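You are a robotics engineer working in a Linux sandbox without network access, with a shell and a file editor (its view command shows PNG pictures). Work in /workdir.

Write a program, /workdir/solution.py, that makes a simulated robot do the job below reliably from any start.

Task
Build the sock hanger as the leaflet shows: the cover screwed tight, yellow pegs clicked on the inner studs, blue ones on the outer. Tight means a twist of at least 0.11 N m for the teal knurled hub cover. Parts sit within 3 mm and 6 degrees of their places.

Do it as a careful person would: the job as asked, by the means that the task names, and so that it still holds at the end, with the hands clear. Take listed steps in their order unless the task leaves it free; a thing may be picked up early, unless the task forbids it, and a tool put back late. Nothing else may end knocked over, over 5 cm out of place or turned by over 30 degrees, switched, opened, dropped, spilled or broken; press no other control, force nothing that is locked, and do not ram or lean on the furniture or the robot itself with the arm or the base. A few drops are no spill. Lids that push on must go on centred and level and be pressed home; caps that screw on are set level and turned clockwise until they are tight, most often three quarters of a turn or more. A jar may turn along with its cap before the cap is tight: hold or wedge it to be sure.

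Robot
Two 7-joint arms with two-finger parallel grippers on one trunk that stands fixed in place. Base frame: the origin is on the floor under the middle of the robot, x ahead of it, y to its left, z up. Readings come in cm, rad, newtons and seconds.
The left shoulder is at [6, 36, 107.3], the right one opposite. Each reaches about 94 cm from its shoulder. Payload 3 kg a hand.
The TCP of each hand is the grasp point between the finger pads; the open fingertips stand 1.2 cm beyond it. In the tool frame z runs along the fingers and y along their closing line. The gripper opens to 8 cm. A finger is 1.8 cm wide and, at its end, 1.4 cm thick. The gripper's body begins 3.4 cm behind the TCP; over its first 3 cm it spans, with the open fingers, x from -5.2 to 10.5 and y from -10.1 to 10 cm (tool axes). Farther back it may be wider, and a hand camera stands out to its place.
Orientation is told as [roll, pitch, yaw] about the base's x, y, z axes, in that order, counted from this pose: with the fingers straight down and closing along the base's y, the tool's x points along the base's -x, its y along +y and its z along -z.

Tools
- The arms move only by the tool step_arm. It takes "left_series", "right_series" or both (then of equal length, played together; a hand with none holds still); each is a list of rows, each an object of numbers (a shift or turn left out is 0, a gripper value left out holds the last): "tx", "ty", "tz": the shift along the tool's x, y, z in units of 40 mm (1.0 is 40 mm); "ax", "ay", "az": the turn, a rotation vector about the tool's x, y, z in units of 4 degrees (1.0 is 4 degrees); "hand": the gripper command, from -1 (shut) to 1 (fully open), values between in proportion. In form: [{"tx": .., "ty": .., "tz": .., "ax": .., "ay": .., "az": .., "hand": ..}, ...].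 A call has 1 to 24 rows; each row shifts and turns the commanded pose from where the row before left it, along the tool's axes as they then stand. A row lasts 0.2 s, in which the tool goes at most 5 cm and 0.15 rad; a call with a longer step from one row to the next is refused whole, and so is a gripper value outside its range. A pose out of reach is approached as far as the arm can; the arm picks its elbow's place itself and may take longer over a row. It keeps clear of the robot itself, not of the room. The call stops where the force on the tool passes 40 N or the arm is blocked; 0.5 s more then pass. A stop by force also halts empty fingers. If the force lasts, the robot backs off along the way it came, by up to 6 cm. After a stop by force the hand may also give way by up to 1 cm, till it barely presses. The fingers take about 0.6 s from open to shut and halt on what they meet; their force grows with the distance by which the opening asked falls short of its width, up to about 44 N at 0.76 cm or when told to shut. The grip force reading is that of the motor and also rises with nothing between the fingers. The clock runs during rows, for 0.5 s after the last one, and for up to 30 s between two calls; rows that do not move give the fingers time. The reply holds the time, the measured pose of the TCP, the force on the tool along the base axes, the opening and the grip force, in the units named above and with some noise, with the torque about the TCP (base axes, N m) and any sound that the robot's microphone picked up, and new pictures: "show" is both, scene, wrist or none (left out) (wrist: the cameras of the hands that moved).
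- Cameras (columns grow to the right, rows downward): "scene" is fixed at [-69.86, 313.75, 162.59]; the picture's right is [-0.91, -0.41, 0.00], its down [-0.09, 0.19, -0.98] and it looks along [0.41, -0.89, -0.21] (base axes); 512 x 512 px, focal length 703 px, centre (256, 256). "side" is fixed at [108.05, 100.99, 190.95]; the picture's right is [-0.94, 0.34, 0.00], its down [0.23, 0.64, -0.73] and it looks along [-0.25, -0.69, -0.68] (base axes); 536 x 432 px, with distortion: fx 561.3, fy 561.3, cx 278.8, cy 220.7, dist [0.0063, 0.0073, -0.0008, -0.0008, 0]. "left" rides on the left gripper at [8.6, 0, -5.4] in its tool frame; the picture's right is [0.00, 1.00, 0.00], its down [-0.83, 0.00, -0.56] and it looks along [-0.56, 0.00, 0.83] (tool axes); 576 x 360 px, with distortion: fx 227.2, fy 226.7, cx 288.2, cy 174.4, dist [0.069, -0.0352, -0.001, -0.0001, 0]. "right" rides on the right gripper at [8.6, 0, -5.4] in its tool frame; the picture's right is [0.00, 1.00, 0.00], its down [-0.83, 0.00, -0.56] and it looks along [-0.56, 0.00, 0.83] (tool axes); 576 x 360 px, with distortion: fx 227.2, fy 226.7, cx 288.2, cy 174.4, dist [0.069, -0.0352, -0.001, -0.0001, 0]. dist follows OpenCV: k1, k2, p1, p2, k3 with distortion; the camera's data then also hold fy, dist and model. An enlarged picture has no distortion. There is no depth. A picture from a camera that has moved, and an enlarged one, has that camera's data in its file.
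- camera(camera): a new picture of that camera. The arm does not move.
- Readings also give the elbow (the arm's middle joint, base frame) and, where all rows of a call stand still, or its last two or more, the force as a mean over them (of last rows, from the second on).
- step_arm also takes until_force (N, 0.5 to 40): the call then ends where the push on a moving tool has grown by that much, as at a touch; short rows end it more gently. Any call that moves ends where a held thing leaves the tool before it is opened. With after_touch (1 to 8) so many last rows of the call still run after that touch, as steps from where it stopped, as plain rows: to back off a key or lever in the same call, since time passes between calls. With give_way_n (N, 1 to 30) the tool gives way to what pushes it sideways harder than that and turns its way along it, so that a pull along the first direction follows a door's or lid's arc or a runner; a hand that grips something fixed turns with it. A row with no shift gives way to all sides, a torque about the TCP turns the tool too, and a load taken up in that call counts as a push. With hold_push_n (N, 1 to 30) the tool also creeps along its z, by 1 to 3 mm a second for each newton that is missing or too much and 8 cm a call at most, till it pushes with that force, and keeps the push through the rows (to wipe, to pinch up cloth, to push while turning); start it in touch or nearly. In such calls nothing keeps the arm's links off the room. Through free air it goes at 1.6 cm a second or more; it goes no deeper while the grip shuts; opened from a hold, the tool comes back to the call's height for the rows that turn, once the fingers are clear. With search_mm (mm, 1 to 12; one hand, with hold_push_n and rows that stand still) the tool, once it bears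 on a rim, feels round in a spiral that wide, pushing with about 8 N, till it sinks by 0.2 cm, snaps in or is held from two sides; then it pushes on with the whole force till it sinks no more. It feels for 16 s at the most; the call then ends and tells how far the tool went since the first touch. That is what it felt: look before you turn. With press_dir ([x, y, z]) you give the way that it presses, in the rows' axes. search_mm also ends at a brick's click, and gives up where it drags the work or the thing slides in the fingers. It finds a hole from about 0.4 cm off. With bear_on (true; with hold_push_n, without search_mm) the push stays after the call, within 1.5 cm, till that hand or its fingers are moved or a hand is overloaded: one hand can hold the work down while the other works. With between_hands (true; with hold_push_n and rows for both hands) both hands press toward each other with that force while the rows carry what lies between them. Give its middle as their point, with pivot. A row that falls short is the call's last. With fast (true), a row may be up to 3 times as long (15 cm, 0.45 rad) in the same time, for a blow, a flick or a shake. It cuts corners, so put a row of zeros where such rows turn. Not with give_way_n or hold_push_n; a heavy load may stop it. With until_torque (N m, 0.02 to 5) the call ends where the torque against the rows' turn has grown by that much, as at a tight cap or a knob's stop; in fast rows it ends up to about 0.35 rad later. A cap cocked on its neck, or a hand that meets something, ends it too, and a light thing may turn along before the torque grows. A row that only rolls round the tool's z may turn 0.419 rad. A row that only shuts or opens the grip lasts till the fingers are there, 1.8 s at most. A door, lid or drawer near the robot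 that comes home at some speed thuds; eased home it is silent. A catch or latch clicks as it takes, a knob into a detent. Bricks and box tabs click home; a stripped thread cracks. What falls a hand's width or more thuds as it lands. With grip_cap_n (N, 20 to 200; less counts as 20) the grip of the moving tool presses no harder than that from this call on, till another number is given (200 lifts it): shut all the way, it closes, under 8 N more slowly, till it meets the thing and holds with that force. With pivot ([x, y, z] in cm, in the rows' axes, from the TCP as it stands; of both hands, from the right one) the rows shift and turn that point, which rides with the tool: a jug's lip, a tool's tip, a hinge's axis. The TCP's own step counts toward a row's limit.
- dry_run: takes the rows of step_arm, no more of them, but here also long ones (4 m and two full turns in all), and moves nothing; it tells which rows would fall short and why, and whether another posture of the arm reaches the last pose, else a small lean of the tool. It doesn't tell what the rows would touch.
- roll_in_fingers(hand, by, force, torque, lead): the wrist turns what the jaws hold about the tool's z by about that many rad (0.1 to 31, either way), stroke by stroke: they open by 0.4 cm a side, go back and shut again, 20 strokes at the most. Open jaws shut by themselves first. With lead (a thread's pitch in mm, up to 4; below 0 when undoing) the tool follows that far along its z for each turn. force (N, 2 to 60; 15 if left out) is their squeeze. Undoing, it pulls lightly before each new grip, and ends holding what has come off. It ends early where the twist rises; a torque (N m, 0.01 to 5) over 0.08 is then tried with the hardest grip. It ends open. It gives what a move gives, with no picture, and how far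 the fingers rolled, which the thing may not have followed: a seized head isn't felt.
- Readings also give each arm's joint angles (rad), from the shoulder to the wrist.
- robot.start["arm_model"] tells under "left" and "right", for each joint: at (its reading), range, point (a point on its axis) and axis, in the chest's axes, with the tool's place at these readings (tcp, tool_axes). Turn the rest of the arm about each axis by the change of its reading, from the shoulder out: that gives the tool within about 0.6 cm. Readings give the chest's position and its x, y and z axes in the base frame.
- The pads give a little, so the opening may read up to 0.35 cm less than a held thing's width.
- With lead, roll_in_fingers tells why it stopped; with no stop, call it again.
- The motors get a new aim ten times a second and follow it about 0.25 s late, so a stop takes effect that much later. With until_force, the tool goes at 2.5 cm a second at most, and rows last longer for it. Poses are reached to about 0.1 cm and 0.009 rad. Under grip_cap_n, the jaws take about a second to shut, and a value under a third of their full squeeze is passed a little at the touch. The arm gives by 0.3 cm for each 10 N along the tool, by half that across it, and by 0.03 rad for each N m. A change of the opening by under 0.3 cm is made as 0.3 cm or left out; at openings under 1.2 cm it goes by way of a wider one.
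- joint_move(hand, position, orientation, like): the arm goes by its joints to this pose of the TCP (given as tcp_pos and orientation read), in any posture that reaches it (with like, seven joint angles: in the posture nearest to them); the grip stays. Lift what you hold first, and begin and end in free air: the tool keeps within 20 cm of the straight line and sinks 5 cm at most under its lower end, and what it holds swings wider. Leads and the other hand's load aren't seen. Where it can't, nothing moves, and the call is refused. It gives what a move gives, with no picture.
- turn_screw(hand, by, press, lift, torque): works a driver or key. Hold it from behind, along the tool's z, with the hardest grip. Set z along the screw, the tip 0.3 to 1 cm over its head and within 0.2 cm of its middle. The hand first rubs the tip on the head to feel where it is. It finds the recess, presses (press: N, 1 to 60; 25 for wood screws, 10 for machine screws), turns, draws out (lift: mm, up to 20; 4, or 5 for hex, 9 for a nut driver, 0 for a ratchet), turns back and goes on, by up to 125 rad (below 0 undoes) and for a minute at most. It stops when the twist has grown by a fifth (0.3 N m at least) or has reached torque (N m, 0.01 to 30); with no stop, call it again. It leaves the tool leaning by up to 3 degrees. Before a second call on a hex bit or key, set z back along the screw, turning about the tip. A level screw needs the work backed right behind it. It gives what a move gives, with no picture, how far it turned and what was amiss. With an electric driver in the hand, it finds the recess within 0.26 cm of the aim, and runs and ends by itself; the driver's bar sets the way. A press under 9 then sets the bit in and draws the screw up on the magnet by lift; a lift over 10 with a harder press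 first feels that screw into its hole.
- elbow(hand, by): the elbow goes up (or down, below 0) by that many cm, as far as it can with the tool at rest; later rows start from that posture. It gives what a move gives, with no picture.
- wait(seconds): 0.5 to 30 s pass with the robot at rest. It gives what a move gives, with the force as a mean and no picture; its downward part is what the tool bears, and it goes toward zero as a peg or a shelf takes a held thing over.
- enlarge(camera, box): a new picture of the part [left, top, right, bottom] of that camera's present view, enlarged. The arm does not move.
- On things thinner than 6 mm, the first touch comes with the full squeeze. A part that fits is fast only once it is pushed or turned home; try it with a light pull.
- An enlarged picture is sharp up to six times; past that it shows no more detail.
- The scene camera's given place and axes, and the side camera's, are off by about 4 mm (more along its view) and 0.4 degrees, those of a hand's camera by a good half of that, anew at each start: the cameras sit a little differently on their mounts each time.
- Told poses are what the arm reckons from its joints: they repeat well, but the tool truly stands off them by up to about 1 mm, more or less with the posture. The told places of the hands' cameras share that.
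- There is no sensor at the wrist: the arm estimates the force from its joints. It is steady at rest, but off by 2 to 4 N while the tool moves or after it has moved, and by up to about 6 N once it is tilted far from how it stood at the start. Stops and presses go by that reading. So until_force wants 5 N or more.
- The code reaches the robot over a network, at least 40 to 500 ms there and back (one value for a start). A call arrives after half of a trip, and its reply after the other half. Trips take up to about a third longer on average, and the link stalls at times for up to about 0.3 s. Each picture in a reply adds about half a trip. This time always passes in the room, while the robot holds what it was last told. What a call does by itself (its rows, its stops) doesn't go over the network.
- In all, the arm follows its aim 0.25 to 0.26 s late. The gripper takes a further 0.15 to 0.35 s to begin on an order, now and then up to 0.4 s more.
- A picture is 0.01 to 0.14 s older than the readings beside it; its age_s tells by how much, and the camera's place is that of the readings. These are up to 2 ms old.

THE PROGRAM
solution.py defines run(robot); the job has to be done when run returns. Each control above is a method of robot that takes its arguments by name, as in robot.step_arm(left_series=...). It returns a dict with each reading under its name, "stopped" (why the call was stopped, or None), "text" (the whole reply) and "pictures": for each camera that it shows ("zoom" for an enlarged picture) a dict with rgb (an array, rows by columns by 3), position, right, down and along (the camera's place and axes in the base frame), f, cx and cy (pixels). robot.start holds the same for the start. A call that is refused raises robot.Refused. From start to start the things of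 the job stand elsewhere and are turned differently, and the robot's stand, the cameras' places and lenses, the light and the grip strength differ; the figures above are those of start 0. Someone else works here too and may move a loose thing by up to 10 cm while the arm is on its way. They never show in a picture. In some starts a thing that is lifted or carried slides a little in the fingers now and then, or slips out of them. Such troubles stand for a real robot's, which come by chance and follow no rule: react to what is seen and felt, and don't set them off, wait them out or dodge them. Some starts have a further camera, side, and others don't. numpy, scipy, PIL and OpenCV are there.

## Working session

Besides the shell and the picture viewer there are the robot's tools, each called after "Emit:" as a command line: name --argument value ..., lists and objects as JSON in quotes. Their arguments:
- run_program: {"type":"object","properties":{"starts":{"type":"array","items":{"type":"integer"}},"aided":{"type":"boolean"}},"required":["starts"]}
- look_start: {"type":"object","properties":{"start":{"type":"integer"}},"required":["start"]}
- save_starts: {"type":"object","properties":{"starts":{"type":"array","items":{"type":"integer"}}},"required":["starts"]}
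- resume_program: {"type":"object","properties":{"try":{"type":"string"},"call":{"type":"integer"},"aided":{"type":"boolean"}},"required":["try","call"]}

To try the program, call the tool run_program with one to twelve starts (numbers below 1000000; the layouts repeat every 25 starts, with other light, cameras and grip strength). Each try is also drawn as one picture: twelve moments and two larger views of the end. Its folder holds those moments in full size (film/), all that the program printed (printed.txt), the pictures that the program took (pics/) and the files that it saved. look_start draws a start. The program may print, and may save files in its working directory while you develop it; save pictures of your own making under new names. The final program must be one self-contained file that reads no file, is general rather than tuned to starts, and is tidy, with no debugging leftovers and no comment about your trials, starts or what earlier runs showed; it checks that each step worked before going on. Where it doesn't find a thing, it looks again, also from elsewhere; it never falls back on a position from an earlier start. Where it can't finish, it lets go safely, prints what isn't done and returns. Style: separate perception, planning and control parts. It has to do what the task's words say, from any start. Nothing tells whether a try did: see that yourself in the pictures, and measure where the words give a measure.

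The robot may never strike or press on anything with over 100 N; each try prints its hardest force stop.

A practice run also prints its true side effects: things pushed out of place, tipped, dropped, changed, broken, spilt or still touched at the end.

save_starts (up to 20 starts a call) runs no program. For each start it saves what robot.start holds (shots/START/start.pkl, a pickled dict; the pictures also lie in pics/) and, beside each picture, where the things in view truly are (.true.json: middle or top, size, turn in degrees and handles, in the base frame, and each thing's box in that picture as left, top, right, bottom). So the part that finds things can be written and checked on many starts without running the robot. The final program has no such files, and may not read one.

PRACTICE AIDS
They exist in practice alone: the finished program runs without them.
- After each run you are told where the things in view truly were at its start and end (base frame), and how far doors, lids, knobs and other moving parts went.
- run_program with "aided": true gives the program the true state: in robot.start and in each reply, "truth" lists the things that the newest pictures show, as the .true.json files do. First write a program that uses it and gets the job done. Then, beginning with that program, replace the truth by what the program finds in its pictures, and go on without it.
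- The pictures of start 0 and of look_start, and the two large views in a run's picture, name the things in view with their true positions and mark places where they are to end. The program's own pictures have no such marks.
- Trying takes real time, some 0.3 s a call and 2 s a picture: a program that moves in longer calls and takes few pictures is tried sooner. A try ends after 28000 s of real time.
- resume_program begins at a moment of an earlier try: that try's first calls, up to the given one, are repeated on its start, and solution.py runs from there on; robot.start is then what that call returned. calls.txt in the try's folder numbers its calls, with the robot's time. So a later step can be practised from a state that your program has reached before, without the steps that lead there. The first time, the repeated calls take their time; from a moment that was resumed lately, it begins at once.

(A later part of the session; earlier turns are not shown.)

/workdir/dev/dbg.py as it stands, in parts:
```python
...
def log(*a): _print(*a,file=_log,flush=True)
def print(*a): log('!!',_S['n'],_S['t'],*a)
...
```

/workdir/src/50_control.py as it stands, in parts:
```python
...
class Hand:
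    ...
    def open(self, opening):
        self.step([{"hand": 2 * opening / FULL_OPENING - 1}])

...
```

```bash
cd /workdir && sed -n 470,556p runs/035_start741/log.txt | cut -c1-230
```

```text
  FIT 303 rest peg s=0.94 n=517 at=[ 72.28 -34.58  74.75  77.56] d=[-0.01 -0.01  0.01  0.04 -0.09  0.39]
    304 t=643.5 r5 p=[ 72.27 -34.62  79.47] a=[2.92 0.01] F=[ 0.5 -0.9  1.7] Mz=0.13 w=2.7 j=[-0.3  0.8  0.4  1.7 -0.4  0.7 -2.7] 
    305 t=644.9 r1 p=[ 72.28 -34.6   79.44] a=[2.92 0.01] F=[ 0.8 -0.9  2. ] Mz=0.18 w=1.7 j=[-0.3  0.8  0.4  1.7 -0.4  0.7 -2.7] 
  TOOK yellow right spoke 0 grip [0.   0.   4.7  1.57 0.   1.65] tool [2.92 0.01] goal [ 71.36  -5.66  75.31 117.56] up 1.0 cost 0.05
    306 t=649.1 r16 p=[71.31 -5.64 82.14] a=[-2.66  0.01] F=[ 1.7 -1.  -1.1] Mz=0.07 w=1.7 j=[ 0.   0.9  0.5  1.4 -0.5  0.9 -2.9] 
  TRUTH 307 hub [71.2, -0.6, 75.3] -124.0 arms 2:+2.0 63:+3.0 122:+2.0 183:+3.0 242:+2.0 302:+2.0
  TRUTH 308 hub [71.2, -0.6, 75.3] -124.0 arms 2:+2.0 63:+3.0 122:+2.0 183:+3.0 242:+2.0 302:+2.0
  FIT 308 held peg s=0.85 n=539 at=[ 71.22  -5.86  77.29 117.6 ] d=[-0.18  0.02  0.2  -0.39  0.72 -0.11]
  FIT 308 rest arm s=0.96 n=513 at=[ 68.69  -0.76  73.89 -62.19] d=[-0.01 -0.14 -0.02  0.    0.    0.25]
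  MISAIM 308 0.34
    309 t=651.3 r1 p=[71.62 -5.45 81.38] a=[-2.66 -0.01] F=[ 1.4 -1.5 -0.6] Mz=0.1 w=1.7 j=[ 0.   1.   0.5  1.4 -0.5  0.9 -2.9] 
    310 t=652.5 r2 p=[71.59 -5.32 81.39] a=[-2.66 -0.01] F=[ 1.3 -1.9 -0.8] Mz=0.06 w=1.7 j=[ 0.1  1.   0.5  1.4 -0.5  0.9 -2.9] 
    311 t=654.9 r8 p=[71.73 -5.28 80.9 ] a=[-2.66 -0.01] F=[ 0.2 -2.5 15.4] Mz=0.17 w=1.7 j=[ 0.1  1.   0.5  1.4 -0.5  0.9 -2.9] 
    312 t=656.1 r2 p=[71.81 -5.24 80.88] a=[-2.66 -0.01] F=[ 0.2 -2.4 18.4] Mz=0.1 w=1.7 j=[ 0.1  1.   0.5  1.4 -0.5  0.9 -2.9] 
    313 t=657.3 r2 p=[71.84 -5.23 80.87] a=[-2.66 -0.01] F=[ 0.8 -2.  20. ] Mz=0.1 w=1.7 j=[ 0.1  1.   0.5  1.4 -0.5  0.9 -2.9] 
    314 t=658.5 r2 p=[71.91 -5.19 80.87] a=[-2.66 -0.  ] F=[ 1.1 -2.1 21.2] Mz=0.02 w=1.7 j=[ 0.1  1.   0.5  1.4 -0.5  0.9 -2.9] 
    315 t=659.8 r2 p=[71.95 -5.17 80.84] a=[-2.66 -0.  ] F=[ 2.1 -1.6 23.8] Mz=0.06 w=1.7 j=[ 0.1  1.   0.5  1.4 -0.5  0.9 -2.9] 
    316 t=661.0 r2 p=[72.   -5.12 80.8 ] a=[-2.66 -0.  ] F=[ 2.3 -1.3 24.9] Mz=0.02 w=1.7 j=[ 0.1  1.   0.5  1.4 -0.5  0.9 -2.9] 
    317 t=662.1 r2 p=[72.04 -5.1  80.78] a=[-2.66  0.  ] F=[ 2.8 -0.9 26.7] Mz=0.0 w=1.7 j=[ 0.1  1.   0.5  1.4 -0.5  0.9 -2.9] 
    318 t=664.0 r5 p=[71.58 -5.36 80.79] a=[-2.66 -0.01] F=[ 2.9 -1.7 -0.9] Mz=0.04 w=1.7 j=[ 0.1  1.   0.5  1.4 -0.5  0.9 -2.9] 
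    319 t=665.2 r2 p=[71.69 -5.36 82.41] a=[-2.66 -0.01] F=[ 1.9 -2.8 -1.3] Mz=0.13 w=1.7 j=[ 0.   0.9  0.5  1.4 -0.5  1.  -2.9] 
  SNAP 319 False 0 2.23
  TRUTH 320 hub [71.1, -0.7, 75.3] -125.0 arms 63:+3.0 123:+3.0 184:+4.0 243:+3.0 303:+3.0 358:-2.0
  TRUTH 321 hub [71.1, -0.7, 75.3] -125.0 arms 63:+3.0 123:+3.0 184:+4.0 243:+3.0 303:+3.0 358:-2.0
  FIT 321 held peg s=0.83 n=516 at=[ 71.09  -5.64  77.61 117.81] d=[ 0.08 -0.   -0.   -0.34 -6.45 -0.04]
  FIT 321 rest arm s=0.96 n=489 at=[ 68.56  -0.84  73.88 -66.5 ] d=[-0.52 -0.28 -0.01  0.    0.   -4.31]
  MISAIM 321 0.25
    322 t=667.7 r2 p=[71.03 -6.18 81.34] a=[-2.74  0.11] F=[ 1.9 -1.9  1.4] Mz=0.17 w=1.7 j=[ 0.   0.9  0.5  1.6 -0.6  0.7 -2.8] 
    323 t=668.9 r2 p=[71.07 -6.25 81.35] a=[-2.74  0.11] F=[ 1.5 -1.6  1.6] Mz=0.04 w=1.7 j=[ 0.   0.9  0.5  1.6 -0.6  0.7 -2.8] 
    324 t=671.3 r8 p=[71.33 -6.21 80.87] a=[-2.74  0.11] F=[-0.9 -4.1 19.8] Mz=0.12 w=1.7 j=[ 0.   0.9  0.5  1.6 -0.6  0.7 -2.8] 
    325 t=672.5 r2 p=[71.4  -6.18 80.87] a=[-2.74  0.11] F=[-0.7 -4.1 21.4] Mz=0.12 w=1.7 j=[ 0.   0.9  0.5  1.5 -0.6  0.7 -2.8] 
    326 t=673.7 r2 p=[71.43 -6.17 80.86] a=[-2.74  0.12] F=[ 0.  -3.8 24.4] Mz=0.12 w=1.7 j=[ 0.   0.9  0.5  1.5 -0.6  0.7 -2.8] 
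    327 t=674.9 r2 p=[71.5  -6.16 80.83] a=[-2.74  0.12] F=[ 0.2 -4.1 25.3] Mz=0.14 w=1.7 j=[ 0.   0.9  0.5  1.5 -0.6  0.7 -2.8] 
    328 t=676.1 r2 p=[71.51 -6.14 80.82] a=[-2.74  0.12] F=[ 1.4 -4.6 27.2] Mz=0.13 w=1.7 j=[ 0.   0.9  0.5  1.5 -0.6  0.7 -2.8] 
    329 t=677.9 r5 p=[71.17 -6.22 80.85] a=[-2.74  0.11] F=[ 1.4 -1.1  0.7] Mz=0.13 w=1.7 j=[ 0.   0.9  0.5  1.6 -0.6  0.7 -2.8] 
    330 t=679.1 r2 p=[71.06 -6.24 82.29] a=[-2.74  0.11] F=[ 0.7 -0.2 -0.8] Mz=0.0 w=1.7 j=[ 0.   0.9  0.5  1.6 -0.6  0.7 -2.8] 
  SNAP 330 False 0 2.14
  TRUTH 331 hub [71.0, -0.7, 75.3] -125.0 arms 63:+3.0 122:+2.0 183:+3.0 243:+3.0 303:+3.0 357:-3.0
  TRUTH 332 hub [71.0, -0.7, 75.3] -125.0 arms 63:+3.0 122:+2.0 183:+3.0 243:+3.0 303:+3.0 357:-3.0
  FIT 332 held peg s=0.85 n=516 at=[ 70.73  -6.35  77.49 113.61] d=[ 0.14  0.02 -0.04  0.57 -4.52  0.03]
  FIT 332 rest arm s=0.97 n=495 at=[ 68.44  -0.79  73.87 -68.33] d=[-0.29 -0.02 -0.01  0.    0.   -1.83]
    333 t=681.6 r2 p=[70.48 -5.9  81.35] a=[-2.77  0.18] F=[ 2.  -0.7  0.1] Mz=0.09 w=1.7 j=[ 0.   0.8  0.5  1.6 -0.6  0.6 -2.7] 
    334 t=684.0 r8 p=[70.64 -5.73 80.81] a=[-2.77  0.19] F=[-1.6 -2.5 19. ] Mz=-0.1 w=1.7 j=[ 0.   0.9  0.5  1.6 -0.6  0.6 -2.7] 
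    335 t=685.2 r2 p=[70.68 -5.72 80.81] a=[-2.77  0.19] F=[-2.3 -1.8 20.9] Mz=-0.11 w=1.7 j=[ 0.   0.9  0.5  1.6 -0.6  0.6 -2.7] 
    336 t=686.5 r2 p=[70.69 -5.72 80.81] a=[-2.77  0.19] F=[-1.4 -1.2 22.2] Mz=-0.09 w=1.7 j=[ 0.   0.9  0.5  1.6 -0.6  0.6 -2.7] 
    337 t=687.6 r2 p=[70.71 -5.65 80.79] a=[-2.77  0.19] F=[-2.2 -1.5 25.2] Mz=-0.18 w=1.7 j=[ 0.   0.9  0.5  1.6 -0.6  0.6 -2.7] 
    338 t=688.9 r2 p=[70.75 -5.61 80.77] a=[-2.77  0.2 ] F=[-1.  -1.  26.4] Mz=-0.04 w=1.7 j=[ 0.   0.9  0.5  1.6 -0.6  0.6 -2.7] 
    339 t=690.7 r5 p=[70.5  -5.87 80.78] a=[-2.77  0.18] F=[2.4 1.3 0.1] Mz=0.07 w=1.74 j=[ 0.   0.9  0.5  1.6 -0.6  0.6 -2.7] 
    340 t=692.0 r2 p=[70.46 -5.94 82.18] a=[-2.77  0.18] F=[ 0.6 -1.5 -1.8] Mz=-0.06 w=1.7 j=[ 0.   0.8  0.5  1.6 -0.6  0.6 -2.7] 
  SNAP 340 False 0 2.11
  TRUTH 341 hub [70.9, -0.9, 75.3] -126.0 arms 63:+3.0 123:+3.0 184:+4.0 244:+4.0 304:+4.0 356:-4.0
  TRUTH 342 hub [70.9, -0.9, 75.3] -126.0 arms 63:+3.0 123:+3.0 184:+4.0 244:+4.0 304:+4.0 356:-4.0
  FIT 342 held peg s=0.53 n=507 at=[ 70.31  -5.98  77.38 111.7 ] d=[ 0.06 -0.04  0.01 -0.17 -2.81 -0.06]
  FIT 342 rest arm s=0.97 n=475 at=[ 68.44  -0.96  73.86 -70.14] d=[-0.17 -0.24 -0.    0.    0.   -1.8 ]
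  MISAIM 342 0.2
    343 t=694.5 r1 p=[70.66 -6.61 81.23] a=[-2.8   0.22] F=[-0.2 -1.4 -2.7] Mz=0.09 w=1.7 j=[ 0.   0.8  0.4  1.7 -0.6  0.5 -2.7] 
    344 t=695.7 r2 p=[70.59 -6.5  81.22] a=[-2.8   0.22] F=[-0.4 -1.7 -2.8] Mz=0.12 w=1.7 j=[ 0.   0.8  0.4  1.7 -0.6  0.5 -2.7] 
    345 t=698.1 r8 p=[70.72 -6.41 80.78] a=[-2.8   0.23] F=[-2.2 -4.1 15.6] Mz=0.18 w=1.7 j=[ 0.   0.8  0.4  1.7 -0.6  0.5 -2.6] 
    346 t=699.4 r2 p=[70.8  -6.43 80.78] a=[-2.8   0.23] F=[-1.7 -4.  18.6] Mz=0.2 w=1.7 j=[ 0.   0.8  0.4  1.7 -0.6  0.5 -2.6] 
    347 t=700.6 r2 p=[70.87 -6.39 80.77] a=[-2.8   0.23] F=[-1.7 -3.9 20.2] Mz=0.17 w=1.7 j=[ 0.   0.8  0.4  1.7 -0.6  0.5 -2.6] 
    348 t=701.8 r2 p=[70.88 -6.36 80.76] a=[-2.8   0.24] F=[-0.7 -4.7 23.4] Mz=0.16 w=1.7 j=[ 0.   0.8  0.4  1.7 -0.7  0.5 -2.6] 
    349 t=703.0 r2 p=[70.94 -6.35 80.72] a=[-2.8   0.24] F=[-0.2 -3.4 24.5] Mz=0.22 w=1.7 j=[ 0.   0.8  0.4  1.7 -0.7  0.5 -2.6] 
    350 t=704.2 r2 p=[70.98 -6.33 80.68] a=[-2.8   0.24] F=[ 0.9 -3.8 27.8] Mz=0.22 w=1.7 j=[ 0.   0.8  0.4  1.7 -0.7  0.5 -2.6] 
    351 t=706.0 r5 p=[70.65 -6.45 80.74] a=[-2.8   0.23] F=[ 1.4 -0.2  0.8] Mz=0.13 w=1.7 j=[ 0.   0.8  0.4  1.7 -0.6  0.5 -2.6] 
    352 t=707.4 r2 p=[70.56 -6.57 82.17] a=[-2.81  0.23] F=[ 0.2 -0.3 -2.8] Mz=0.13 w=1.7 j=[ 0.   0.8  0.4  1.7 -0.6  0.5 -2.6] 
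  SNAP 352 False 0 2.12
  TRUTH 353 hub [70.7, -1.0, 75.3] -127.0 arms 63:+3.0 123:+3.0 184:+4.0 244:+4.0 304:+4.0 355:-5.0
  TRUTH 354 hub [70.7, -1.0, 75.3] -127.0 arms 63:+3.0 123:+3.0 184:+4.0 244:+4.0 304:+4.0 355:-5.0
  FIT 354 held peg s=0.82 n=490 at=[ 70.41  -6.55  77.46 109.54] d=[ 0.09  0.05 -0.03 -0.25 -3.3  -0.22]
  FIT 354 rest arm s=0.98 n=446 at=[ 68.25  -0.98  73.85 -71.42] d=[-0.32 -0.07 -0.01  0.    0.   -1.28]
    355 t=709.7 r1 p=[69.93 -6.69 81.16] a=[-2.82  0.29] F=[1.7 0.1 0. ] Mz=0.11 w=1.7 j=[ 0.   0.8  0.4  1.8 -0.7  0.4 -2.6] 
    356 t=710.9 r2 p=[69.88 -6.49 81.15] a=[-2.82  0.29] F=[ 1.8 -0.4 -0.3] Mz=0.03 w=1.7 j=[ 0.   0.8  0.4  1.8 -0.7  0.4 -2.6] 
    357 t=712.1 r2 p=[69.89 -6.5  81.15] a=[-2.82  0.29] F=[ 1.9 -0.4 -0.3] Mz=0.03 w=1.7 j=[ 0.   0.8  0.4  1.8 -0.7  0.4 -2.6] 
    358 t=713.3 r2 p=[69.79 -6.56 81.25] a=[-2.82  0.29] F=[ 1.4 -0.4 -1.4] Mz=0.1 w=1.7 j=[ 0.   0.8  0.4  1.8 -0.7  0.4 -2.6] 
    359 t=714.5 r2 p=[69.83 -6.42 81.14] a=[-2.82  0.29] F=[ 1.5 -0.8  0. ] Mz=0.2 w=1.7 j=[ 0.   0.8  0.4  1.8 -0.7  0.4 -2.6] 
    360 t=716.9 r8 p=[69.87 -6.46 80.28] a=[-2.82  0.29] F=[ 0.1 -1.6 14. ] Mz=-0.12 w=1.7 j=[ 0.1  0.8  0.4  1.7 -0.7  0.4 -2.5] 
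    361 t=718.1 r2 p=[69.88 -6.44 79.87] a=[-2.82  0.29] F=[ 0.  -1.3  8.9] Mz=0.06 w=1.7 j=[ 0.1  0.8  0.4  1.7 -0.7  0.4 -2.5] heard: snap
    362 t=719.3 r2 p=[69.83 -6.47 79.89] a=[-2.82  0.29] F=[2.  0.2 2.4] Mz=0.09 w=1.7 j=[ 0.1  0.8  0.4  1.7 -0.7  0.4 -2.5] 
  SNAP 362 True 1 -0.08
    363 t=720.7 r1 p=[69.83 -6.47 79.89] a=[-2.82  0.29] F=[2.4 0.4 1.9] Mz=0.08 w=2.74 j=[ 0.1  0.8  0.4  1.7 -0.7  0.4 -2.5] 
    364 t=722.0 r2 p=[69.87 -6.48 83.35] a=[-2.82  0.29] F=[ 1.2 -0.4 -1.3] Mz=0.12 w=2.74 j=[ 0.   0.8  0.4  1.8 -0.7  0.5 -2.6] 
> set_upright 364 t=722.0  yellow
  TRUTH 365 hub [70.6, -1.0, 75.3] -128.0 arms 64:+4.0 124:+4.0 184:+4.0 244:+4.0 304:+4.0 357:-3.0
  FIT 365 rest peg s=0.95 n=522 at=[ 70.02  -6.41  75.34 108.32] d=[-0.01  0.05  0.08  0.97 -0.11 -0.26]
  SEAT 365 yellow [-0.01  0.05  0.08  0.97 -0.11 -0.26]
  TWIST 365 yellow 0 -8
    366 t=725.4 r7 p=[69.99 -6.41 80.  ] a=[-2.82  0.  ] F=[ 2.3 -1.6  2. ] Mz=0.11 w=2.74 j=[ 0.   0.9  0.5  1.5 -0.5  0.9 -2.7] 
```

```bash
cd /workdir && cat > dev/t31.py <<'E'
import re,glob,numpy as np
ok=[];bad=[]
for f in sorted(glob.glob('runs/035_*/log.txt')):
    rows=[];mis=0
    for l in open(f):
        if 'FIT' in l and 'rest arm' in l: rows=[];mis=0
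        m=re.match(r'\s+(\d+) t=\S+ r(\d+) p=\[([^\]]*)\] a=\[([^\]]*)\] F=\[([^\]]*)\]',l)
        if m: rows.append((int(m[2]),np.array(m[3].split(),float),np.array(m[5].split(),float),'snap' in l))
        if 'MISAIM' in l: mis=float(l.split()[-1])
        if l.startswith('  SNAP'):
            i=[k for k,r in enumerate(rows) if r[0] in(7,8)]
            if not i: continue
            i=i[0]; z0=rows[i-1][1][2]-1.2
            seq=[(round(r[1][2]-z0,2),r[2][2],'S' if r[3] else '') for r in rows[i:-1]]
            (ok if 'True' in l else bad).append((mis,seq))
print(len(ok),len(bad))
for m,s in sorted(ok,key=lambda x:-x[1][0][0])[:45]: print('ok',m,s)
print(sorted(s[0][0] for m,s in ok))
print(sorted(s[0][0] for m,s in bad))
print(sorted(m for m,s in bad))
print(sorted(m for m,s in ok if m))
E
python3 dev/t31.py | sed 's/np.float64//g' | cut -c1-700
```

```text
120 65
ok 0.26 [((0.94), (17.5), ''), ((0.92), (19.4), ''), ((0.9), (20.2), ''), ((0.85), (22.7), ''), ((0.83), (24.1), ''), ((-0.05), (14.7), 'S')]
ok 0.21 [((0.79), (18.8), ''), ((0.79), (20.4), ''), ((0.78), (22.9), ''), ((0.19), (8.5), ''), ((-0.11), (13.2), 'S')]
ok 0 [((0.61), (12.9), ''), ((0.2), (10.3), 'S')]
ok 0.24 [((0.58), (26.2), 'S'), ((0.58), (9.3), '')]
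ok 0.18 [((0.55), (14.4), ''), ((0.16), (10.9), 'S')]
ok 0.35 [((0.52), (21.8), 'S'), ((0.52), (9.0), '')]
ok 0 [((0.52), (13.1), ''), ((0.12), (9.6), 'S')]
ok 0 [((0.52), (11.5), ''), ((0.49), (13.1), ''), ((0.1), (8.9), 'S')]
ok 0 [((0.49), (12.9), ''), ((0.44), (14.5), ''), ((0.05), (11.2), 'S')]
ok 0 [((0.48), (13.8), ''), ((0.12), (10.3), 'S')]
ok 0 [((0.47), (13.5), ''), ((0.08), (10.2), 'S')]
ok 0.17 [((0.47), (13.0), ''), ((0.08), (8.8), 'S')]
ok 0 [((0.46), (10.9), ''), ((0.42), (12.1), ''), ((0.01), (8.9), 'S')]
ok 0 [((0.45), (13.5), ''), ((0.4), (15.3), ''), ((0.0), (11.0), 'S')]
ok 0 [((0.45), (10.6), ''), ((0.42), (12.1), ''), ((0.36), (13.4), ''), ((-0.04), (9.6), 'S')]
ok 0.18 [((0.45), (14.3), ''), ((0.07), (8.5), 'S')]
ok 0.31 [((0.45), (13.5), ''), ((0.05), (9.6), 'S')]
ok 0 [((0.44), (13.9), ''), ((0.02), (9.3), 'S')]
ok 0 [((0.44), (12.4), ''), ((0.39), (14.0), ''), ((0.02), (10.3), 'S')]
ok 0.15 [((0.43), (12.5), ''), ((0.06), (7.9), 'S')]
ok 0 [((0.43), (11.2), ''), ((0.37), (12.4), ''), ((-0.01), (9.8), 'S')]
ok 0.18 [((0.42), (13.9), ''), ((0.01), (10.1), 'S')]
ok 0 [((0.42), (14.3), ''), ((0.03), (9.5), 'S')]
ok 0 [((0.42), (12.6), ''), ((0.38), (14.3), ''), ((0.02), (11.1), 'S')]
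ok 0 [((0.42), (12.6), ''), ((0.03), (8.3), 'S')]
ok 0 [((0.42), (11.1), ''), ((0.05), (5.8), 'S')]
ok 0.28 [((0.42), (11.3), ''), ((0.39), (12.7), ''), ((0.31), (13.8), ''), ((-0.07), (10.4), 'S')]
ok 0.21 [((0.41), (12.8), ''), ((0.36), (14.5), ''), ((-0.04), (10.5), 'S')]
ok 0 [((0.41), (14.2), ''), ((0.01), (10.1), 'S')]
ok 0 [((0.41), (13.3), ''), ((-0.04), (8.6), 'S')]
ok 0 [((0.41), (13.2), ''), ((0.0), (9.8), 'S')]
ok 0 [((0.4), (12.5), ''), ((-0.01), (8.6), 'S')]
ok 0 [((0.4), (13.9), ''), ((0.02), (8.9), 'S')]
ok 0.2 [((0.4), (10.2), ''), ((0.36), (12.1), ''), ((0.33), (13.9), ''), ((-0.07), (10.6), 'S')]
ok 0 [((0.39), (12.8), ''), ((0.02), (7.6), 'S')]
ok 0 [((0.39), (15.6), ''), ((0.0), (9.4), 'S')]
ok 0.16 [((0.39), (11.3), ''), ((0.36), (12.7), ''), ((0.31), (14.1), ''), ((-0.03), (9.3), 'S')]
ok 0.21 [((0.39), (12.7), ''), ((-0.03), (9.4), 'S')]
ok 0 [((0.38), (11.7), ''), ((0.33), (13.7), ''), ((-0.04), (9.6), 'S')]
ok 0.23 [((0.38), (9.9), ''), ((0.35), (11.4), ''), ((-0.07), (7.2), 'S')]
ok 0.19 [((0.38), (13.2), ''), ((-0.06), (8.3), 'S')]
ok 0 [((0.37), (11.9), ''), ((0.0), (7.9), 'S')]
ok 0 [((0.37), (10.7), ''), ((0.32), (12.2), ''), ((-0.09), (8.6), 'S')]
ok 0.16 [((0.37), (10.0), ''), ((0.33), (10.4), ''), ((0.28), (11.8), ''), ((-0.13), (11.2), 'S')]
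ok 0.24 [((0.36), (12.9), ''), ((0.31), (15.2), ''), ((-0.08), (9.7), 'S')]
[(-0.08), (-0.06), (-0.05), (-0.05), (-0.01), (-0.01), (0.03), (0.05), (0.06), (0.07), (0.08), (0.09), (0.09), (0.1), (0.13), (0.13), (0.14), (0.14), (0.15), (0.15), (0.17), (0.18), (0.22), (0.22), (0.23), (0.23), (0.24), (0.25), (0.25), (0.26), (0.26), (0.27), (0.28), (0.28), (0.28), (0.28), (0.29), (0.29), (0.29), (0.29), (0.3), (0.3), (0.3), (0.3), (0.3), (0.3), (0.31), (0.31), (0.31), (0.32), (0.32), (0.32), (0.33), (0.33), (0.33), (0.33), (0.33), (0.33), (0.33), (0.33), (0.34), (0.34), (0.34), (0.34), (0.34), (0.35), (0.35), (0.35), (0.35), (0.35), (0.36), (0.36), (0.36), (0.36), (0.36), (0.36), (0.37), (0.37), (0.37), (0.38), (0.38), (0.38), (0.39), (0.39), (0.39), (0.39), (0.4), (0.4)
[(-0.09), (0.06), (0.36), (0.41), (0.55), (0.62), (0.64), (0.65), (0.66), (0.66), (0.67), (0.7), (0.7), (0.71), (0.71), (0.71), (0.71), (0.71), (0.72), (0.75), (0.75), (0.76), (0.78), (0.78), (0.78), (0.79), (0.8), (0.8), (0.81), (0.81), (0.81), (0.82), (0.82), (0.82), (0.82), (0.82), (0.83), (0.84), (0.84), (0.84), (0.85), (0.85), (0.85), (0.86), (0.86), (0.89), (0.9), (0.9), (0.91), (0.92), (0.92), (0.93), (0.95), (0.97), (0.98), (0.98), (0.99), (0.99), (1.01), (1.03), (1.05), (1.07), (1.07), (1.08), (1.13)]
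[0, 0, 0, 0, 0, 0, 0, 0.15, 0.17, 0.17, 0.18, 0.19, 0.2, 0.2, 0.21, 0.21, 0.22, 0.25, 0.25, 0.25, 0.25, 0.25, 0.25, 0.27, 0.27, 0.27, 0.27, 0.28, 0.28, 0.28, 0.29, 0.29, 0.3, 0.3, 0.3, 0.3, 0.31, 0.31, 0.31, 0.31, 0.32, 0.32, 0.32, 0.32, 0.32, 0.33, 0.33, 0.33, 0.33, 0.33, 0.33, 0.33, 0.34, 0.34, 0.34, 0.34, 0.35, 0.35, 0.35, 0.35, 0.35, 0.36, 0.36, 0.36, 0.36]
[0.15, 0.16, 0.16, 0.17, 0.18, 0.18, 0.18, 0.18, 0.18, 0.18, 0.19, 0.2, 0.2, 0.21, 0.21, 0.21, 0.21, 0.22, 0.22, 0.22, 0.23, 0.24, 0.24, 0.24, 0.24, 0.26, 0.26, 0.26, 0.27, 0.28, 0.28, 0.28, 0.29, 0.31, 0.31, 0.33, 0.34, 0.35]
```

```bash
cd /workdir && cat >> dev/t31.py <<'E'
print()
for m,s in sorted(bad,key=lambda x:x[1][0][0])[:12]: print('bad',m,s)
E
python3 dev/t31.py | sed 's/np.float64//g' | cut -c1-400 | tail -12; grep -n "SNAP .* True . 0\.[2-9]\|SNAP .* True . -0\.[3-9]" runs/035_*/log.txt
```

```text
bad 0.33 [((-0.09), (8.4), ''), ((-0.1), (11.0), ''), ((-0.1), (12.9), ''), ((-0.11), (14.6), ''), ((-0.11), (17.7), ''), ((-0.12), (20.0), ''), ((-0.11), (23.7), ''), ((-0.1), (1.8), '')]
bad 0 [((0.06), (6.2), ''), ((0.06), (9.3), ''), ((0.06), (10.7), ''), ((0.07), (13.5), ''), ((0.07), (14.9), ''), ((0.07), (17.9), ''), ((0.07), (19.3), ''), ((0.1), (0.6), '')]
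bad 0 [((0.36), (14.8), ''), ((0.35), (18.3), ''), ((0.34), (20.0), ''), ((0.33), (23.6), ''), ((0.34), (25.1), ''), ((0.34), (27.1), ''), ((0.34), (0.2), '')]
bad 0 [((0.41), (15.0), ''), ((0.41), (16.5), ''), ((0.4), (17.9), ''), ((0.37), (20.4), ''), ((0.35), (23.2), ''), ((0.35), (24.1), ''), ((0.32), (27.9), ''), ((0.34), (1.0), '')]
bad 0.25 [((0.55), (17.7), ''), ((0.55), (19.5), ''), ((0.53), (22.5), ''), ((0.51), (23.8), ''), ((0.46), (25.9), ''), ((0.25), (25.8), ''), ((-0.06), (22.4), ''), ((-0.03), (0.8), '')]
bad 0.18 [((0.62), (15.9), ''), ((0.62), (16.9), ''), ((0.62), (20.1), ''), ((0.62), (21.3), ''), ((0.62), (24.6), ''), ((0.62), (25.6), ''), ((0.6), (28.8), ''), ((0.59), (1.0), '')]
bad 0.33 [((0.64), (15.3), ''), ((0.63), (17.9), ''), ((0.63), (18.5), ''), ((0.62), (22.2), ''), ((0.61), (22.9), ''), ((0.61), (24.4), ''), ((0.57), (26.8), ''), ((0.59), (0.1), '')]
bad 0.32 [((0.65), (17.6), ''), ((0.65), (19.2), ''), ((0.61), (22.8), ''), ((0.61), (24.4), ''), ((0.59), (28.1), ''), ((0.62), (0.9), '')]
bad 0 [((0.66), (19.0), ''), ((0.66), (20.9), ''), ((0.66), (22.2), ''), ((0.64), (25.2), ''), ((0.62), (26.4), ''), ((0.63), (0.1), '')]
bad 0.3 [((0.66), (15.6), ''), ((0.66), (16.8), ''), ((0.67), (19.9), ''), ((0.67), (21.0), ''), ((0.65), (23.7), ''), ((0.65), (25.4), ''), ((0.65), (28.1), ''), ((0.65), (0.9), '')]
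bad 0.32 [((0.67), (16.3), ''), ((0.66), (18.8), ''), ((0.65), (20.4), ''), ((0.61), (21.3), ''), ((0.6), (24.6), ''), ((0.58), (25.6), ''), ((0.55), (26.7), ''), ((0.57), (2.1), '')]
bad 0.36 [((0.7), (20.7), ''), ((0.69), (24.2), ''), ((0.66), (26.0), ''), ((0.64), (27.7), ''), ((0.7), (2.2), '')]
runs/035_start744/log.txt:797:  SNAP 525 True 1 0.64
runs/035_start744/log.txt:1199:  SNAP 793 True 1 0.57
runs/035_start745/log.txt:727:  SNAP 466 True 1 -0.35
runs/035_start745/log.txt:876:  SNAP 554 True 1 0.21
runs/035_start748/log.txt:701:  SNAP 454 True 1 0.21
```

```bash
cd /workdir && sed -n 770,830p runs/035_start744/log.txt | cut -c1-220; echo ......; sed -n 1180,1215p runs/035_start744/log.txt | cut -c1-220
```

```text
    508 t=841.0 r1 p=[61.14 14.89 80.22] a=[-2.71 -0.01] F=[ 0.  -0.8 -0.2] Mz=0.0 w=2.67 j=[ 0.5  1.   0.4  1.2 -0.4  1.  -2.6] head pan, tilt: [-0.047, 0.89]
    509 t=842.1 r2 p=[61.07 14.89 83.66] a=[-2.71 -0.01] F=[-0.9  0.6 -0.2] Mz=-0.01 w=2.67 j=[ 0.4  1.   0.4  1.3 -0.4  1.  -2.6] head pan, tilt: [-0.047, 0.89]
  TRUTH 510 hub [67.4, 6.1, 75.3] -7.0 arms 1:+1.0 61:+1.0 120:+0.0 180:+0.0 240:+0.0 301:+1.0
  FIT 510 rest peg s=0.95 n=499 at=[ 61.08  14.95  75.53 115.06] d=[ 0.03 -0.11  0.09  0.16 -0.9   0.43]
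  SEAT 510 blue [ 0.03 -0.11  0.09  0.16 -0.9   0.43]
> fit_peg 510 t=None blue
> take 510 t=None 
    511 t=846.4 r15 p=[ 73.51 -40.39  85.04] a=[3.13 0.01] F=[-0.2  1.6  0.2] Mz=0.01 w=2.67 j=[-0.3  0.7  0.3  1.7 -0.3  0.8 -3. ] head pan, tilt: [-0.047, 0.89]
  TRUTH 512 hub [67.4, 6.1, 75.3] -7.0 arms 1:+1.0 61:+1.0 120:+0.0 180:+0.0 240:+0.0 301:+1.0
  FIT 512 rest peg s=0.95 n=540 at=[ 73.65 -40.35  74.88  89.41] d=[-0.06 -0.07  0.01 -0.04 -0.18 -0.15]
    513 t=850.1 r5 p=[ 73.74 -40.33  79.58] a=[3.13 0.  ] F=[-0.9  1.1  1.9] Mz=0.1 w=2.67 j=[-0.3  0.8  0.3  1.7 -0.3  0.7 -3. ] head pan, tilt: [-0.047, 0.89]
    514 t=851.4 r1 p=[ 73.74 -40.33  79.59] a=[3.13 0.  ] F=[-0.8  1.1  1.9] Mz=0.1 w=1.68 j=[-0.3  0.8  0.3  1.7 -0.3  0.7 -3. ] head pan, tilt: [-0.047, 0.89]
  TOOK blue right spoke 4 grip [0.   0.   4.7  1.57 0.   1.65] tool [3.13 0.  ] goal [ 72.89 -11.79  75.43 114.01] up 1.0 cost 0.04
    515 t=855.3 r16 p=[ 72.96 -11.75  82.41] a=[-2.72  0.  ] F=[-0.7  0.6 -0.3] Mz=-0.1 w=1.53 j=[ 0.   0.9  0.4  1.5 -0.4  0.9 -3. ] head pan, tilt: [-0.047, 0.89]
  TRUTH 516 hub [67.4, 6.1, 75.3] -7.0 arms 1:+1.0 61:+1.0 120:+0.0 180:+0.0 240:+0.0 301:+1.0
  TRUTH 517 hub [67.4, 6.1, 75.3] -7.0 arms 1:+1.0 61:+1.0 120:+0.0 180:+0.0 240:+0.0 301:+1.0
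  FIT 517 held peg s=0.48 n=516 at=[ 73.44 -11.5   77.34 114.05] d=[ 0.64 -0.04  0.36 -0.07 -0.05  0.01]
  FIT 517 rest arm s=0.94 n=278 at=[ 68.17  -1.35  74.02 -67.31] d=[-0.17 -0.13 -0.01  0.    0.   -1.33]
  MISAIM 517 0.24
    518 t=857.3 r1 p=[ 72.44 -11.96  81.98] a=[-2.75  0.01] F=[2.3 0.8 5.1] Mz=0.07 w=1.53 j=[ 0.   0.8  0.4  1.5 -0.4  0.8 -3. ] head pan, tilt: [-0.047, 0.89]
    519 t=858.4 r2 p=[ 72.33 -12.    81.9 ] a=[-2.75  0.01] F=[1.4 1.1 7. ] Mz=0.03 w=1.53 j=[ 0.   0.8  0.4  1.5 -0.4  0.8 -3. ] head pan, tilt: [-0.047, 0.89]
    520 t=859.5 r2 p=[ 72.31 -12.01  81.86] a=[-2.75  0.01] F=[1.2 1.1 8.8] Mz=0.03 w=1.53 j=[ 0.   0.8  0.4  1.5 -0.4  0.8 -3. ] head pan, tilt: [-0.047, 0.89]
    521 t=860.6 r2 p=[ 72.29 -12.04  81.78] a=[-2.75  0.01] F=[1.1 1.1 9.3] Mz=0.03 w=1.53 j=[ 0.   0.8  0.4  1.5 -0.4  0.8 -3. ] head pan, tilt: [-0.047, 0.89]
    522 t=861.7 r2 p=[ 72.28 -12.03  81.76] a=[-2.75  0.01] F=[0.6 0.9 9.7] Mz=0.04 w=1.53 j=[ 0.   0.8  0.4  1.5 -0.4  0.8 -3. ] head pan, tilt: [-0.047, 0.89]
    523 t=864.0 r8 p=[ 72.42 -11.97  81.14] a=[-2.75  0.01] F=[-1.4 -1.1 26.2] Mz=0.04 w=1.53 j=[ 0.   0.9  0.4  1.5 -0.4  0.8 -3. ] head pan, tilt: [-0.047, 0.89] | heard: snap
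    524 t=865.6 r4 p=[ 72.31 -12.04  81.14] a=[-2.75  0.01] F=[1.7 1.2 9.3] Mz=0.03 w=1.53 j=[ 0.   0.9  0.4  1.5 -0.4  0.8 -3. ] head pan, tilt: [-0.047, 0.89]
    525 t=866.9 r3 p=[ 72.33 -12.03  81.13] a=[-2.75  0.01] F=[-1.8 -0.3 22. ] Mz=0.03 w=1.53 j=[ 0.   0.9  0.4  1.5 -0.4  0.8 -3. ] head pan, tilt: [-0.047, 0.89]
  SNAP 525 True 1 0.64
    526 t=868.7 r1 p=[ 72.34 -11.99  81.04] a=[-2.74  0.01] F=[-0.3  1.   0. ] Mz=0.1 w=2.73 j=[ 0.   0.9  0.4  1.5 -0.4  0.8 -3. ] head pan, tilt: [-0.047, 0.89]
    527 t=869.9 r2 p=[ 72.15 -12.07  83.36] a=[-2.75 -0.  ] F=[1.4 0.6 0. ] Mz=-0.01 w=2.73 j=[ 0.   0.8  0.4  1.5 -0.4  0.9 -3. ] head pan, tilt: [-0.047, 0.89]
> set_upright 527 t=869.9  blue
  TRUTH 528 hub [67.6, 6.1, 75.3] -8.0 arms 1:+1.0 60:+0.0 120:+0.0 180:+0.0 239:-1.0 300:+0.0
  FIT 528 rest peg s=0.92 n=497 at=[ 72.29 -12.05  75.52 112.89] d=[0.04 0.33 0.1  0.54 0.31 0.21]
  SEAT 528 blue [0.04 0.33 0.1  0.54 0.31 0.21]
> fit_peg 528 t=None blue
> take 528 t=None 
  NOPLAN
> carry_hanger 528 t=None 
> take 528 t=None 
    529 t=872.0 r4 p=[ 72.1  -12.04  93.96] a=[-2.75 -0.  ] F=[-0.4  0.7 -0.6] Mz=0.1 w=2.73 j=[-0.   0.7  0.5  1.5 -0.3  1.  -3. ] head pan, tilt: [-0.047, 0.888]
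    530 t=876.5 r19 p=[ 57.94 -64.   102.  ] a=[ 0.89 -0.01] F=[-0.8  0.7  1.1] Mz=0.06 w=2.73 j=[-0.5  0.2 -0.   2.   0.   1.  -1.4] head pan, tilt: [-0.047, 0.89]
    531 t=880.6 l17 p=[67.1  1.5 83.1] a=[-2.24  0.13] F=[-0.1  0.5 -2.2] Mz=0.1 w=4.56 j=[ 0.5  0.8  0.   1.6 -0.2  0.8 -1.6] head pan, tilt: [-0.047, 0.89]
  TRUTH 532 hub [67.6, 6.1, 75.3] -8.0 arms 1:+1.0 60:+0.0 120:+0.0 180:+0.0 239:-1.0 300:+0.0
  COVER 532 s=0.76 [66.86  1.66 75.52] h 1.499
    533 t=884.2 l5 p=[66.87  1.78 77.63] a=[-2.24  0.13] F=[ 0.5 -0.5 -1.6] Mz=0.08 w=4.56 j=[ 0.5  0.9  0.   1.6 -0.2  0.7 -1.6] head pan, tilt: [-0.047, 0.89]
    534 t=886.0 l1 p=[66.88  1.74 77.66] a=[-2.24  0.13] F=[-0.1 -0.7 -2.1] Mz=0.05 w=3.06 j=[ 0.5  0.9  0.   1.6 -0.2  0.7 -1.6] head pan, tilt: [-0.047, 0.89]
  TOOK hub left spoke None grip [0.   0.   3.6  3.14 0.13 3.08] tool [-2.24  0.13] goal [ 67.     2.    74.07 106.72] up 1.0 cost 0.18
> put_down 534 t=886.0 left 
    535 t=889.0 l11 p=[66.95  2.1  78.46] a=[-1.29  0.13] F=[ 1.6 -0.5 -4.4] Mz=-0.04 w=3.06 j=[ 0.6  0.9 -0.1  1.4  0.   0.9 -0.7] head pan, tilt: [-0.047, 0.89]
    536 t=890.1 l2 p=[66.94  2.1  77.7 ] a=[-1.28  0.13] F=[ 1.  -0.1 -4. ] Mz=-0.03 w=3.06 j=[ 0.6  0.9 -0.1  1.4  0.   0.9 -0.7] head pan, tilt: [-0.047, 0.89]
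    537 t=891.2 l1 p=[66.96  2.07 77.73] a=[-1.28  0.13] F=[ 0.6  0.6 -2.1] Mz=-0.09 w=4.56 j=[ 0.6  0.9 -0.1  1.4  0.   0.9 -0.7] head pan, tilt: [-0.047, 0.89]
    538 t=892.5 l3 p=[66.93  2.04 83.19] a=[-1.28  0.13] F=[ 0.4 -0.2 -1.3] Mz=-0.05 w=4.56 j=[ 0.6  0.8 -0.1  1.5  0.   1.  -0.8] head pan, tilt: [-0.047, 0.89]
  TRUTH 539 hub [63.7, 5.0, 75.3] 47.0 arms 1:+1.0 61:+1.0 120:+0.0 180:+0.0 239:-1.0 300:+0.0
  COVER 539 s=0.85 [66.96  1.96 75.54] h 1.467
> fit_peg 539 t=None blue
> take 539 t=None 
    540 t=894.5 l4 p=[66.95  1.95 93.93] a=[-1.28  0.13] F=[ 0.6 -1.1 -2.4] Mz=0.1 w=4.56 j=[ 0.6  0.7 -0.1  1.4 -0.   1.1 -0.8] head pan, tilt: [-0.047, 0.89]
    541 t=898.3 l15 p=[ 58.19  64.   102.23] a=[-0.9  0. ] F=[-0.2 -2.  -1.8] Mz=-0.17 w=4.56 j=[ 0.   0.2 -0.6  2.   0.1  1.  -1.5] head pan, tilt: [-0.047, 0.89]
    542 t=900.8 l0 p=[ 57.9   64.02 102.05] a=[-0.9  0. ] F=[-0.2 -1.5 -2.2] Mz=-0.09 w=4.56 j=[-0.7  0.2  0.3  2.  -0.1  1.  -1.3] head pan, tilt: [-0.047, 0.89]
    543 t=903.3 r9 p=[ 79.33 -35.36  85.03] a=[-0.02  0.01] F=[-0.6  0.2  1.1] Mz=0.01 w=2.73 j=[ 0.   0.8 -0.   1.4  0.   0.9  0. ] head pan, tilt: [-0.047, 0.89]
  TRUTH 544 hub [63.7, 5.0, 75.3] 47.0 arms 1:+1.0 61:+1.0 120:+0.0 180:+0.0 239:-1.0 300:+0.0
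......
  TRUTH 780 hub [62.8, 0.4, 75.3] 110.0 arms 61:+1.0 120:+0.0 180:+0.0 239:-1.0 300:+0.0 358:-2.0
  FIT 780 rest peg s=0.95 n=514 at=[ 84.7  -25.5   74.88  89.13] d=[-0.11  0.01  0.01 -0.02  0.18 -0.19]
    781 t=1321.6 r6 p=[ 84.7  -25.41  79.64] a=[-0.01 -0.05] F=[-0.6  0.7  1. ] Mz=0.15 w=2.64 j=[ 0.1  1.2  0.1  0.9 -0.1  1.   0.2] head pan, tilt: [-0.047, 0.89]
    782 t=1322.9 r1 p=[ 84.7  -25.41  79.63] a=[-0.01 -0.05] F=[-0.6  0.8  1. ] Mz=0.15 w=1.68 j=[ 0.1  1.2  0.1  0.9 -0.1  1.   0.2] head pan, tilt: [-0.047, 0.89]
  TOOK blue right spoke 2 grip [ 0.    0.    4.7  -1.57 -0.05  1.65] tool [-0.01 -0.05] goal [ 72.06 -11.69  75.47 110.1 ] up 1.0 cost 1.26
    783 t=1325.2 r8 p=[ 72.09 -11.55  82.49] a=[ 0.35 -0.05] F=[0.1 0.1 0.5] Mz=0.08 w=1.53 j=[ 0.2  0.8  0.2  1.6 -0.2  0.7  0.1] head pan, tilt: [-0.047, 0.89]
  TRUTH 784 hub [62.8, 0.4, 75.3] 110.0 arms 61:+1.0 120:+0.0 180:+0.0 239:-1.0 300:+0.0 358:-2.0
  TRUTH 785 hub [62.8, 0.4, 75.3] 110.0 arms 61:+1.0 120:+0.0 180:+0.0 239:-1.0 300:+0.0 358:-2.0
  FIT 785 held peg s=0.50 n=510 at=[ 71.52 -11.8   77.3  110.  ] d=[ 0.7   0.08  0.38  0.09 -0.29  0.01]
  FIT 785 rest arm s=0.86 n=280 at=[ 68.31  -0.95  74.08 -70.  ] d=[ 0.19 -0.06  0.01  0.    0.   -0.1 ]
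  MISAIM 785 0.35
    786 t=1327.1 r1 p=[ 72.91 -11.78  81.99] a=[ 0.35 -0.05] F=[-0.5  2.3  5.4] Mz=0.1 w=1.53 j=[ 0.2  0.8  0.2  1.6 -0.2  0.7  0.1] head pan, tilt: [-0.047, 0.89]
    787 t=1328.2 r2 p=[ 72.95 -11.78  81.98] a=[ 0.35 -0.05] F=[-1.1  1.6  6.7] Mz=0.11 w=1.53 j=[ 0.2  0.8  0.2  1.6 -0.2  0.7  0.1] head pan, tilt: [-0.047, 0.89]
    788 t=1329.3 r2 p=[ 73.   -11.84  81.95] a=[ 0.35 -0.05] F=[-1.5  2.5  7.9] Mz=0.11 w=1.53 j=[ 0.2  0.8  0.2  1.6 -0.2  0.7  0.1] head pan, tilt: [-0.047, 0.89]
    789 t=1330.5 r2 p=[ 73.01 -11.86  81.95] a=[ 0.35 -0.05] F=[-1.3  2.3  7.9] Mz=0.11 w=1.53 j=[ 0.2  0.8  0.2  1.6 -0.2  0.7  0.1] head pan, tilt: [-0.047, 0.89]
    790 t=1331.6 r2 p=[ 73.   -11.88  81.92] a=[ 0.35 -0.05] F=[-0.5  2.7  8.4] Mz=0.1 w=1.53 j=[ 0.2  0.8  0.2  1.6 -0.2  0.7  0.1] head pan, tilt: [-0.047, 0.89]
    791 t=1333.9 r8 p=[ 73.22 -11.86  81.24] a=[ 0.35 -0.06] F=[-1.5  1.1 21.8] Mz=0.09 w=1.53 j=[ 0.2  0.8  0.2  1.6 -0.2  0.7  0.1] head pan, tilt: [-0.047, 0.89] | heard: snap
    792 t=1335.2 r3 p=[ 73.09 -11.91  81.24] a=[ 0.35 -0.06] F=[0.8 1.7 9. ] Mz=0.07 w=1.53 j=[ 0.2  0.8  0.2  1.6 -0.2  0.7  0.1] head pan, tilt: [-0.047, 0.89]
    793 t=1336.6 r3 p=[ 73.14 -11.9   81.22] a=[ 0.35 -0.06] F=[-2.   0.3 19. ] Mz=0.1 w=1.53 j=[ 0.2  0.8  0.2  1.6 -0.2  0.7  0.1] head pan, tilt: [-0.047, 0.89]
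  SNAP 793 True 1 0.57
    794 t=1338.5 r1 p=[ 73.14 -11.9   81.25] a=[ 0.35 -0.06] F=[-1.   1.1  0.9] Mz=0.05 w=2.73 j=[ 0.2  0.8  0.2  1.6 -0.2  0.7  0.1] head pan, tilt: [-0.047, 0.89]
    795 t=1339.8 r2 p=[ 72.86 -11.97  83.62] a=[ 0.35 -0.05] F=[-0.1  0.4  1. ] Mz=0.02 w=2.73 j=[ 0.2  0.8  0.2  1.6 -0.2  0.8  0.1] head pan, tilt: [-0.047, 0.89]
> set_upright 795 t=1339.8  blue
  TRUTH 796 hub [62.9, -0.1, 75.3] 112.0 arms 61:+1.0 121:+1.0 180:+0.0 239:-1.0 300:+0.0 358:-2.0
  FIT 796 rest peg s=0.90 n=501 at=[ 72.75 -11.94  75.6  109.92] d=[-0.34 -0.41  0.12  3.72 -0.67 -0.06]
  SEAT 796 blue [-0.34 -0.41  0.12  3.72 -0.67 -0.06]
    797 t=1342.7 r4 p=[ 73.13 -11.85  80.35] a=[0.35 0.01] F=[-0.6 -0.3  1.6] Mz=0.06 w=2.73 j=[ 0.2  0.9  0.2  1.5 -0.2  0.8  0.1] head pan, tilt: [-0.047, 0.89]
    798 t=1344.1 r1 p=[ 73.12 -11.86  80.31] a=[0.35 0.01] F=[-0.7 -0.2  1.7] Mz=0.06 w=1.68 j=[ 0.2  0.9  0.2  1.5 -0.2  0.8  0.1] head pan, tilt: [-0.047, 0.89]
    799 t=1345.5 r3 p=[ 72.82 -11.9   80.33] a=[ 0.35 -0.05] F=[-0.6  0.3  0.5] Mz=0.04 w=1.68 j=[ 0.2  0.8  0.2  1.6 -0.2  0.7  0.1] head pan, tilt: [-0.047, 0.89]
    800 t=1346.5 r1 p=[ 72.82 -11.9   80.33] a=[ 0.35 -0.05] F=[-0.4  0.1  0.4] Mz=0.06 w=2.67 j=[ 0.2  0.8  0.2  1.6 -0.2  0.7  0.1] head pan, tilt: [-0.047, 0.89]
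    801 t=1347.7 r2 p=[ 72.79 -11.96  83.81] a=[ 0.35 -0.05] F=[-0.2  0.2 -0.4] Mz=0.03 w=2.67 j=[ 0.2  0.8  0.2  1.6 -0.2  0.8  0.1] head pan, tilt: [-0.047, 0.89]
  TRUTH 802 hub [62.9, -0.1, 75.3] 112.0 arms 61:+1.0 121:+1.0 180:+0.0 239:-1.0 300:+0.0 358:-2.0
  FIT 802 rest peg s=0.89 n=491 at=[ 72.76 -11.91  75.58 110.27] d=[-0.32 -0.43  0.1  -0.19  0.23  0.27]
  SEAT 802 blue [-0.32 -0.43  0.1  -0.19  0.23  0.27]
  TWIST 802 blue 2 5
    803 t=1350.7 r4 p=[ 72.24 -11.69  80.2 ] a=[ 0.35 -0.05] F=[-0.7  0.5  0.8] Mz=0.14 w=2.67 j=[ 0.2  0.8  0.2  1.6 -0.2  0.7  0.1] head pan, tilt: [-0.047, 0.89]
```

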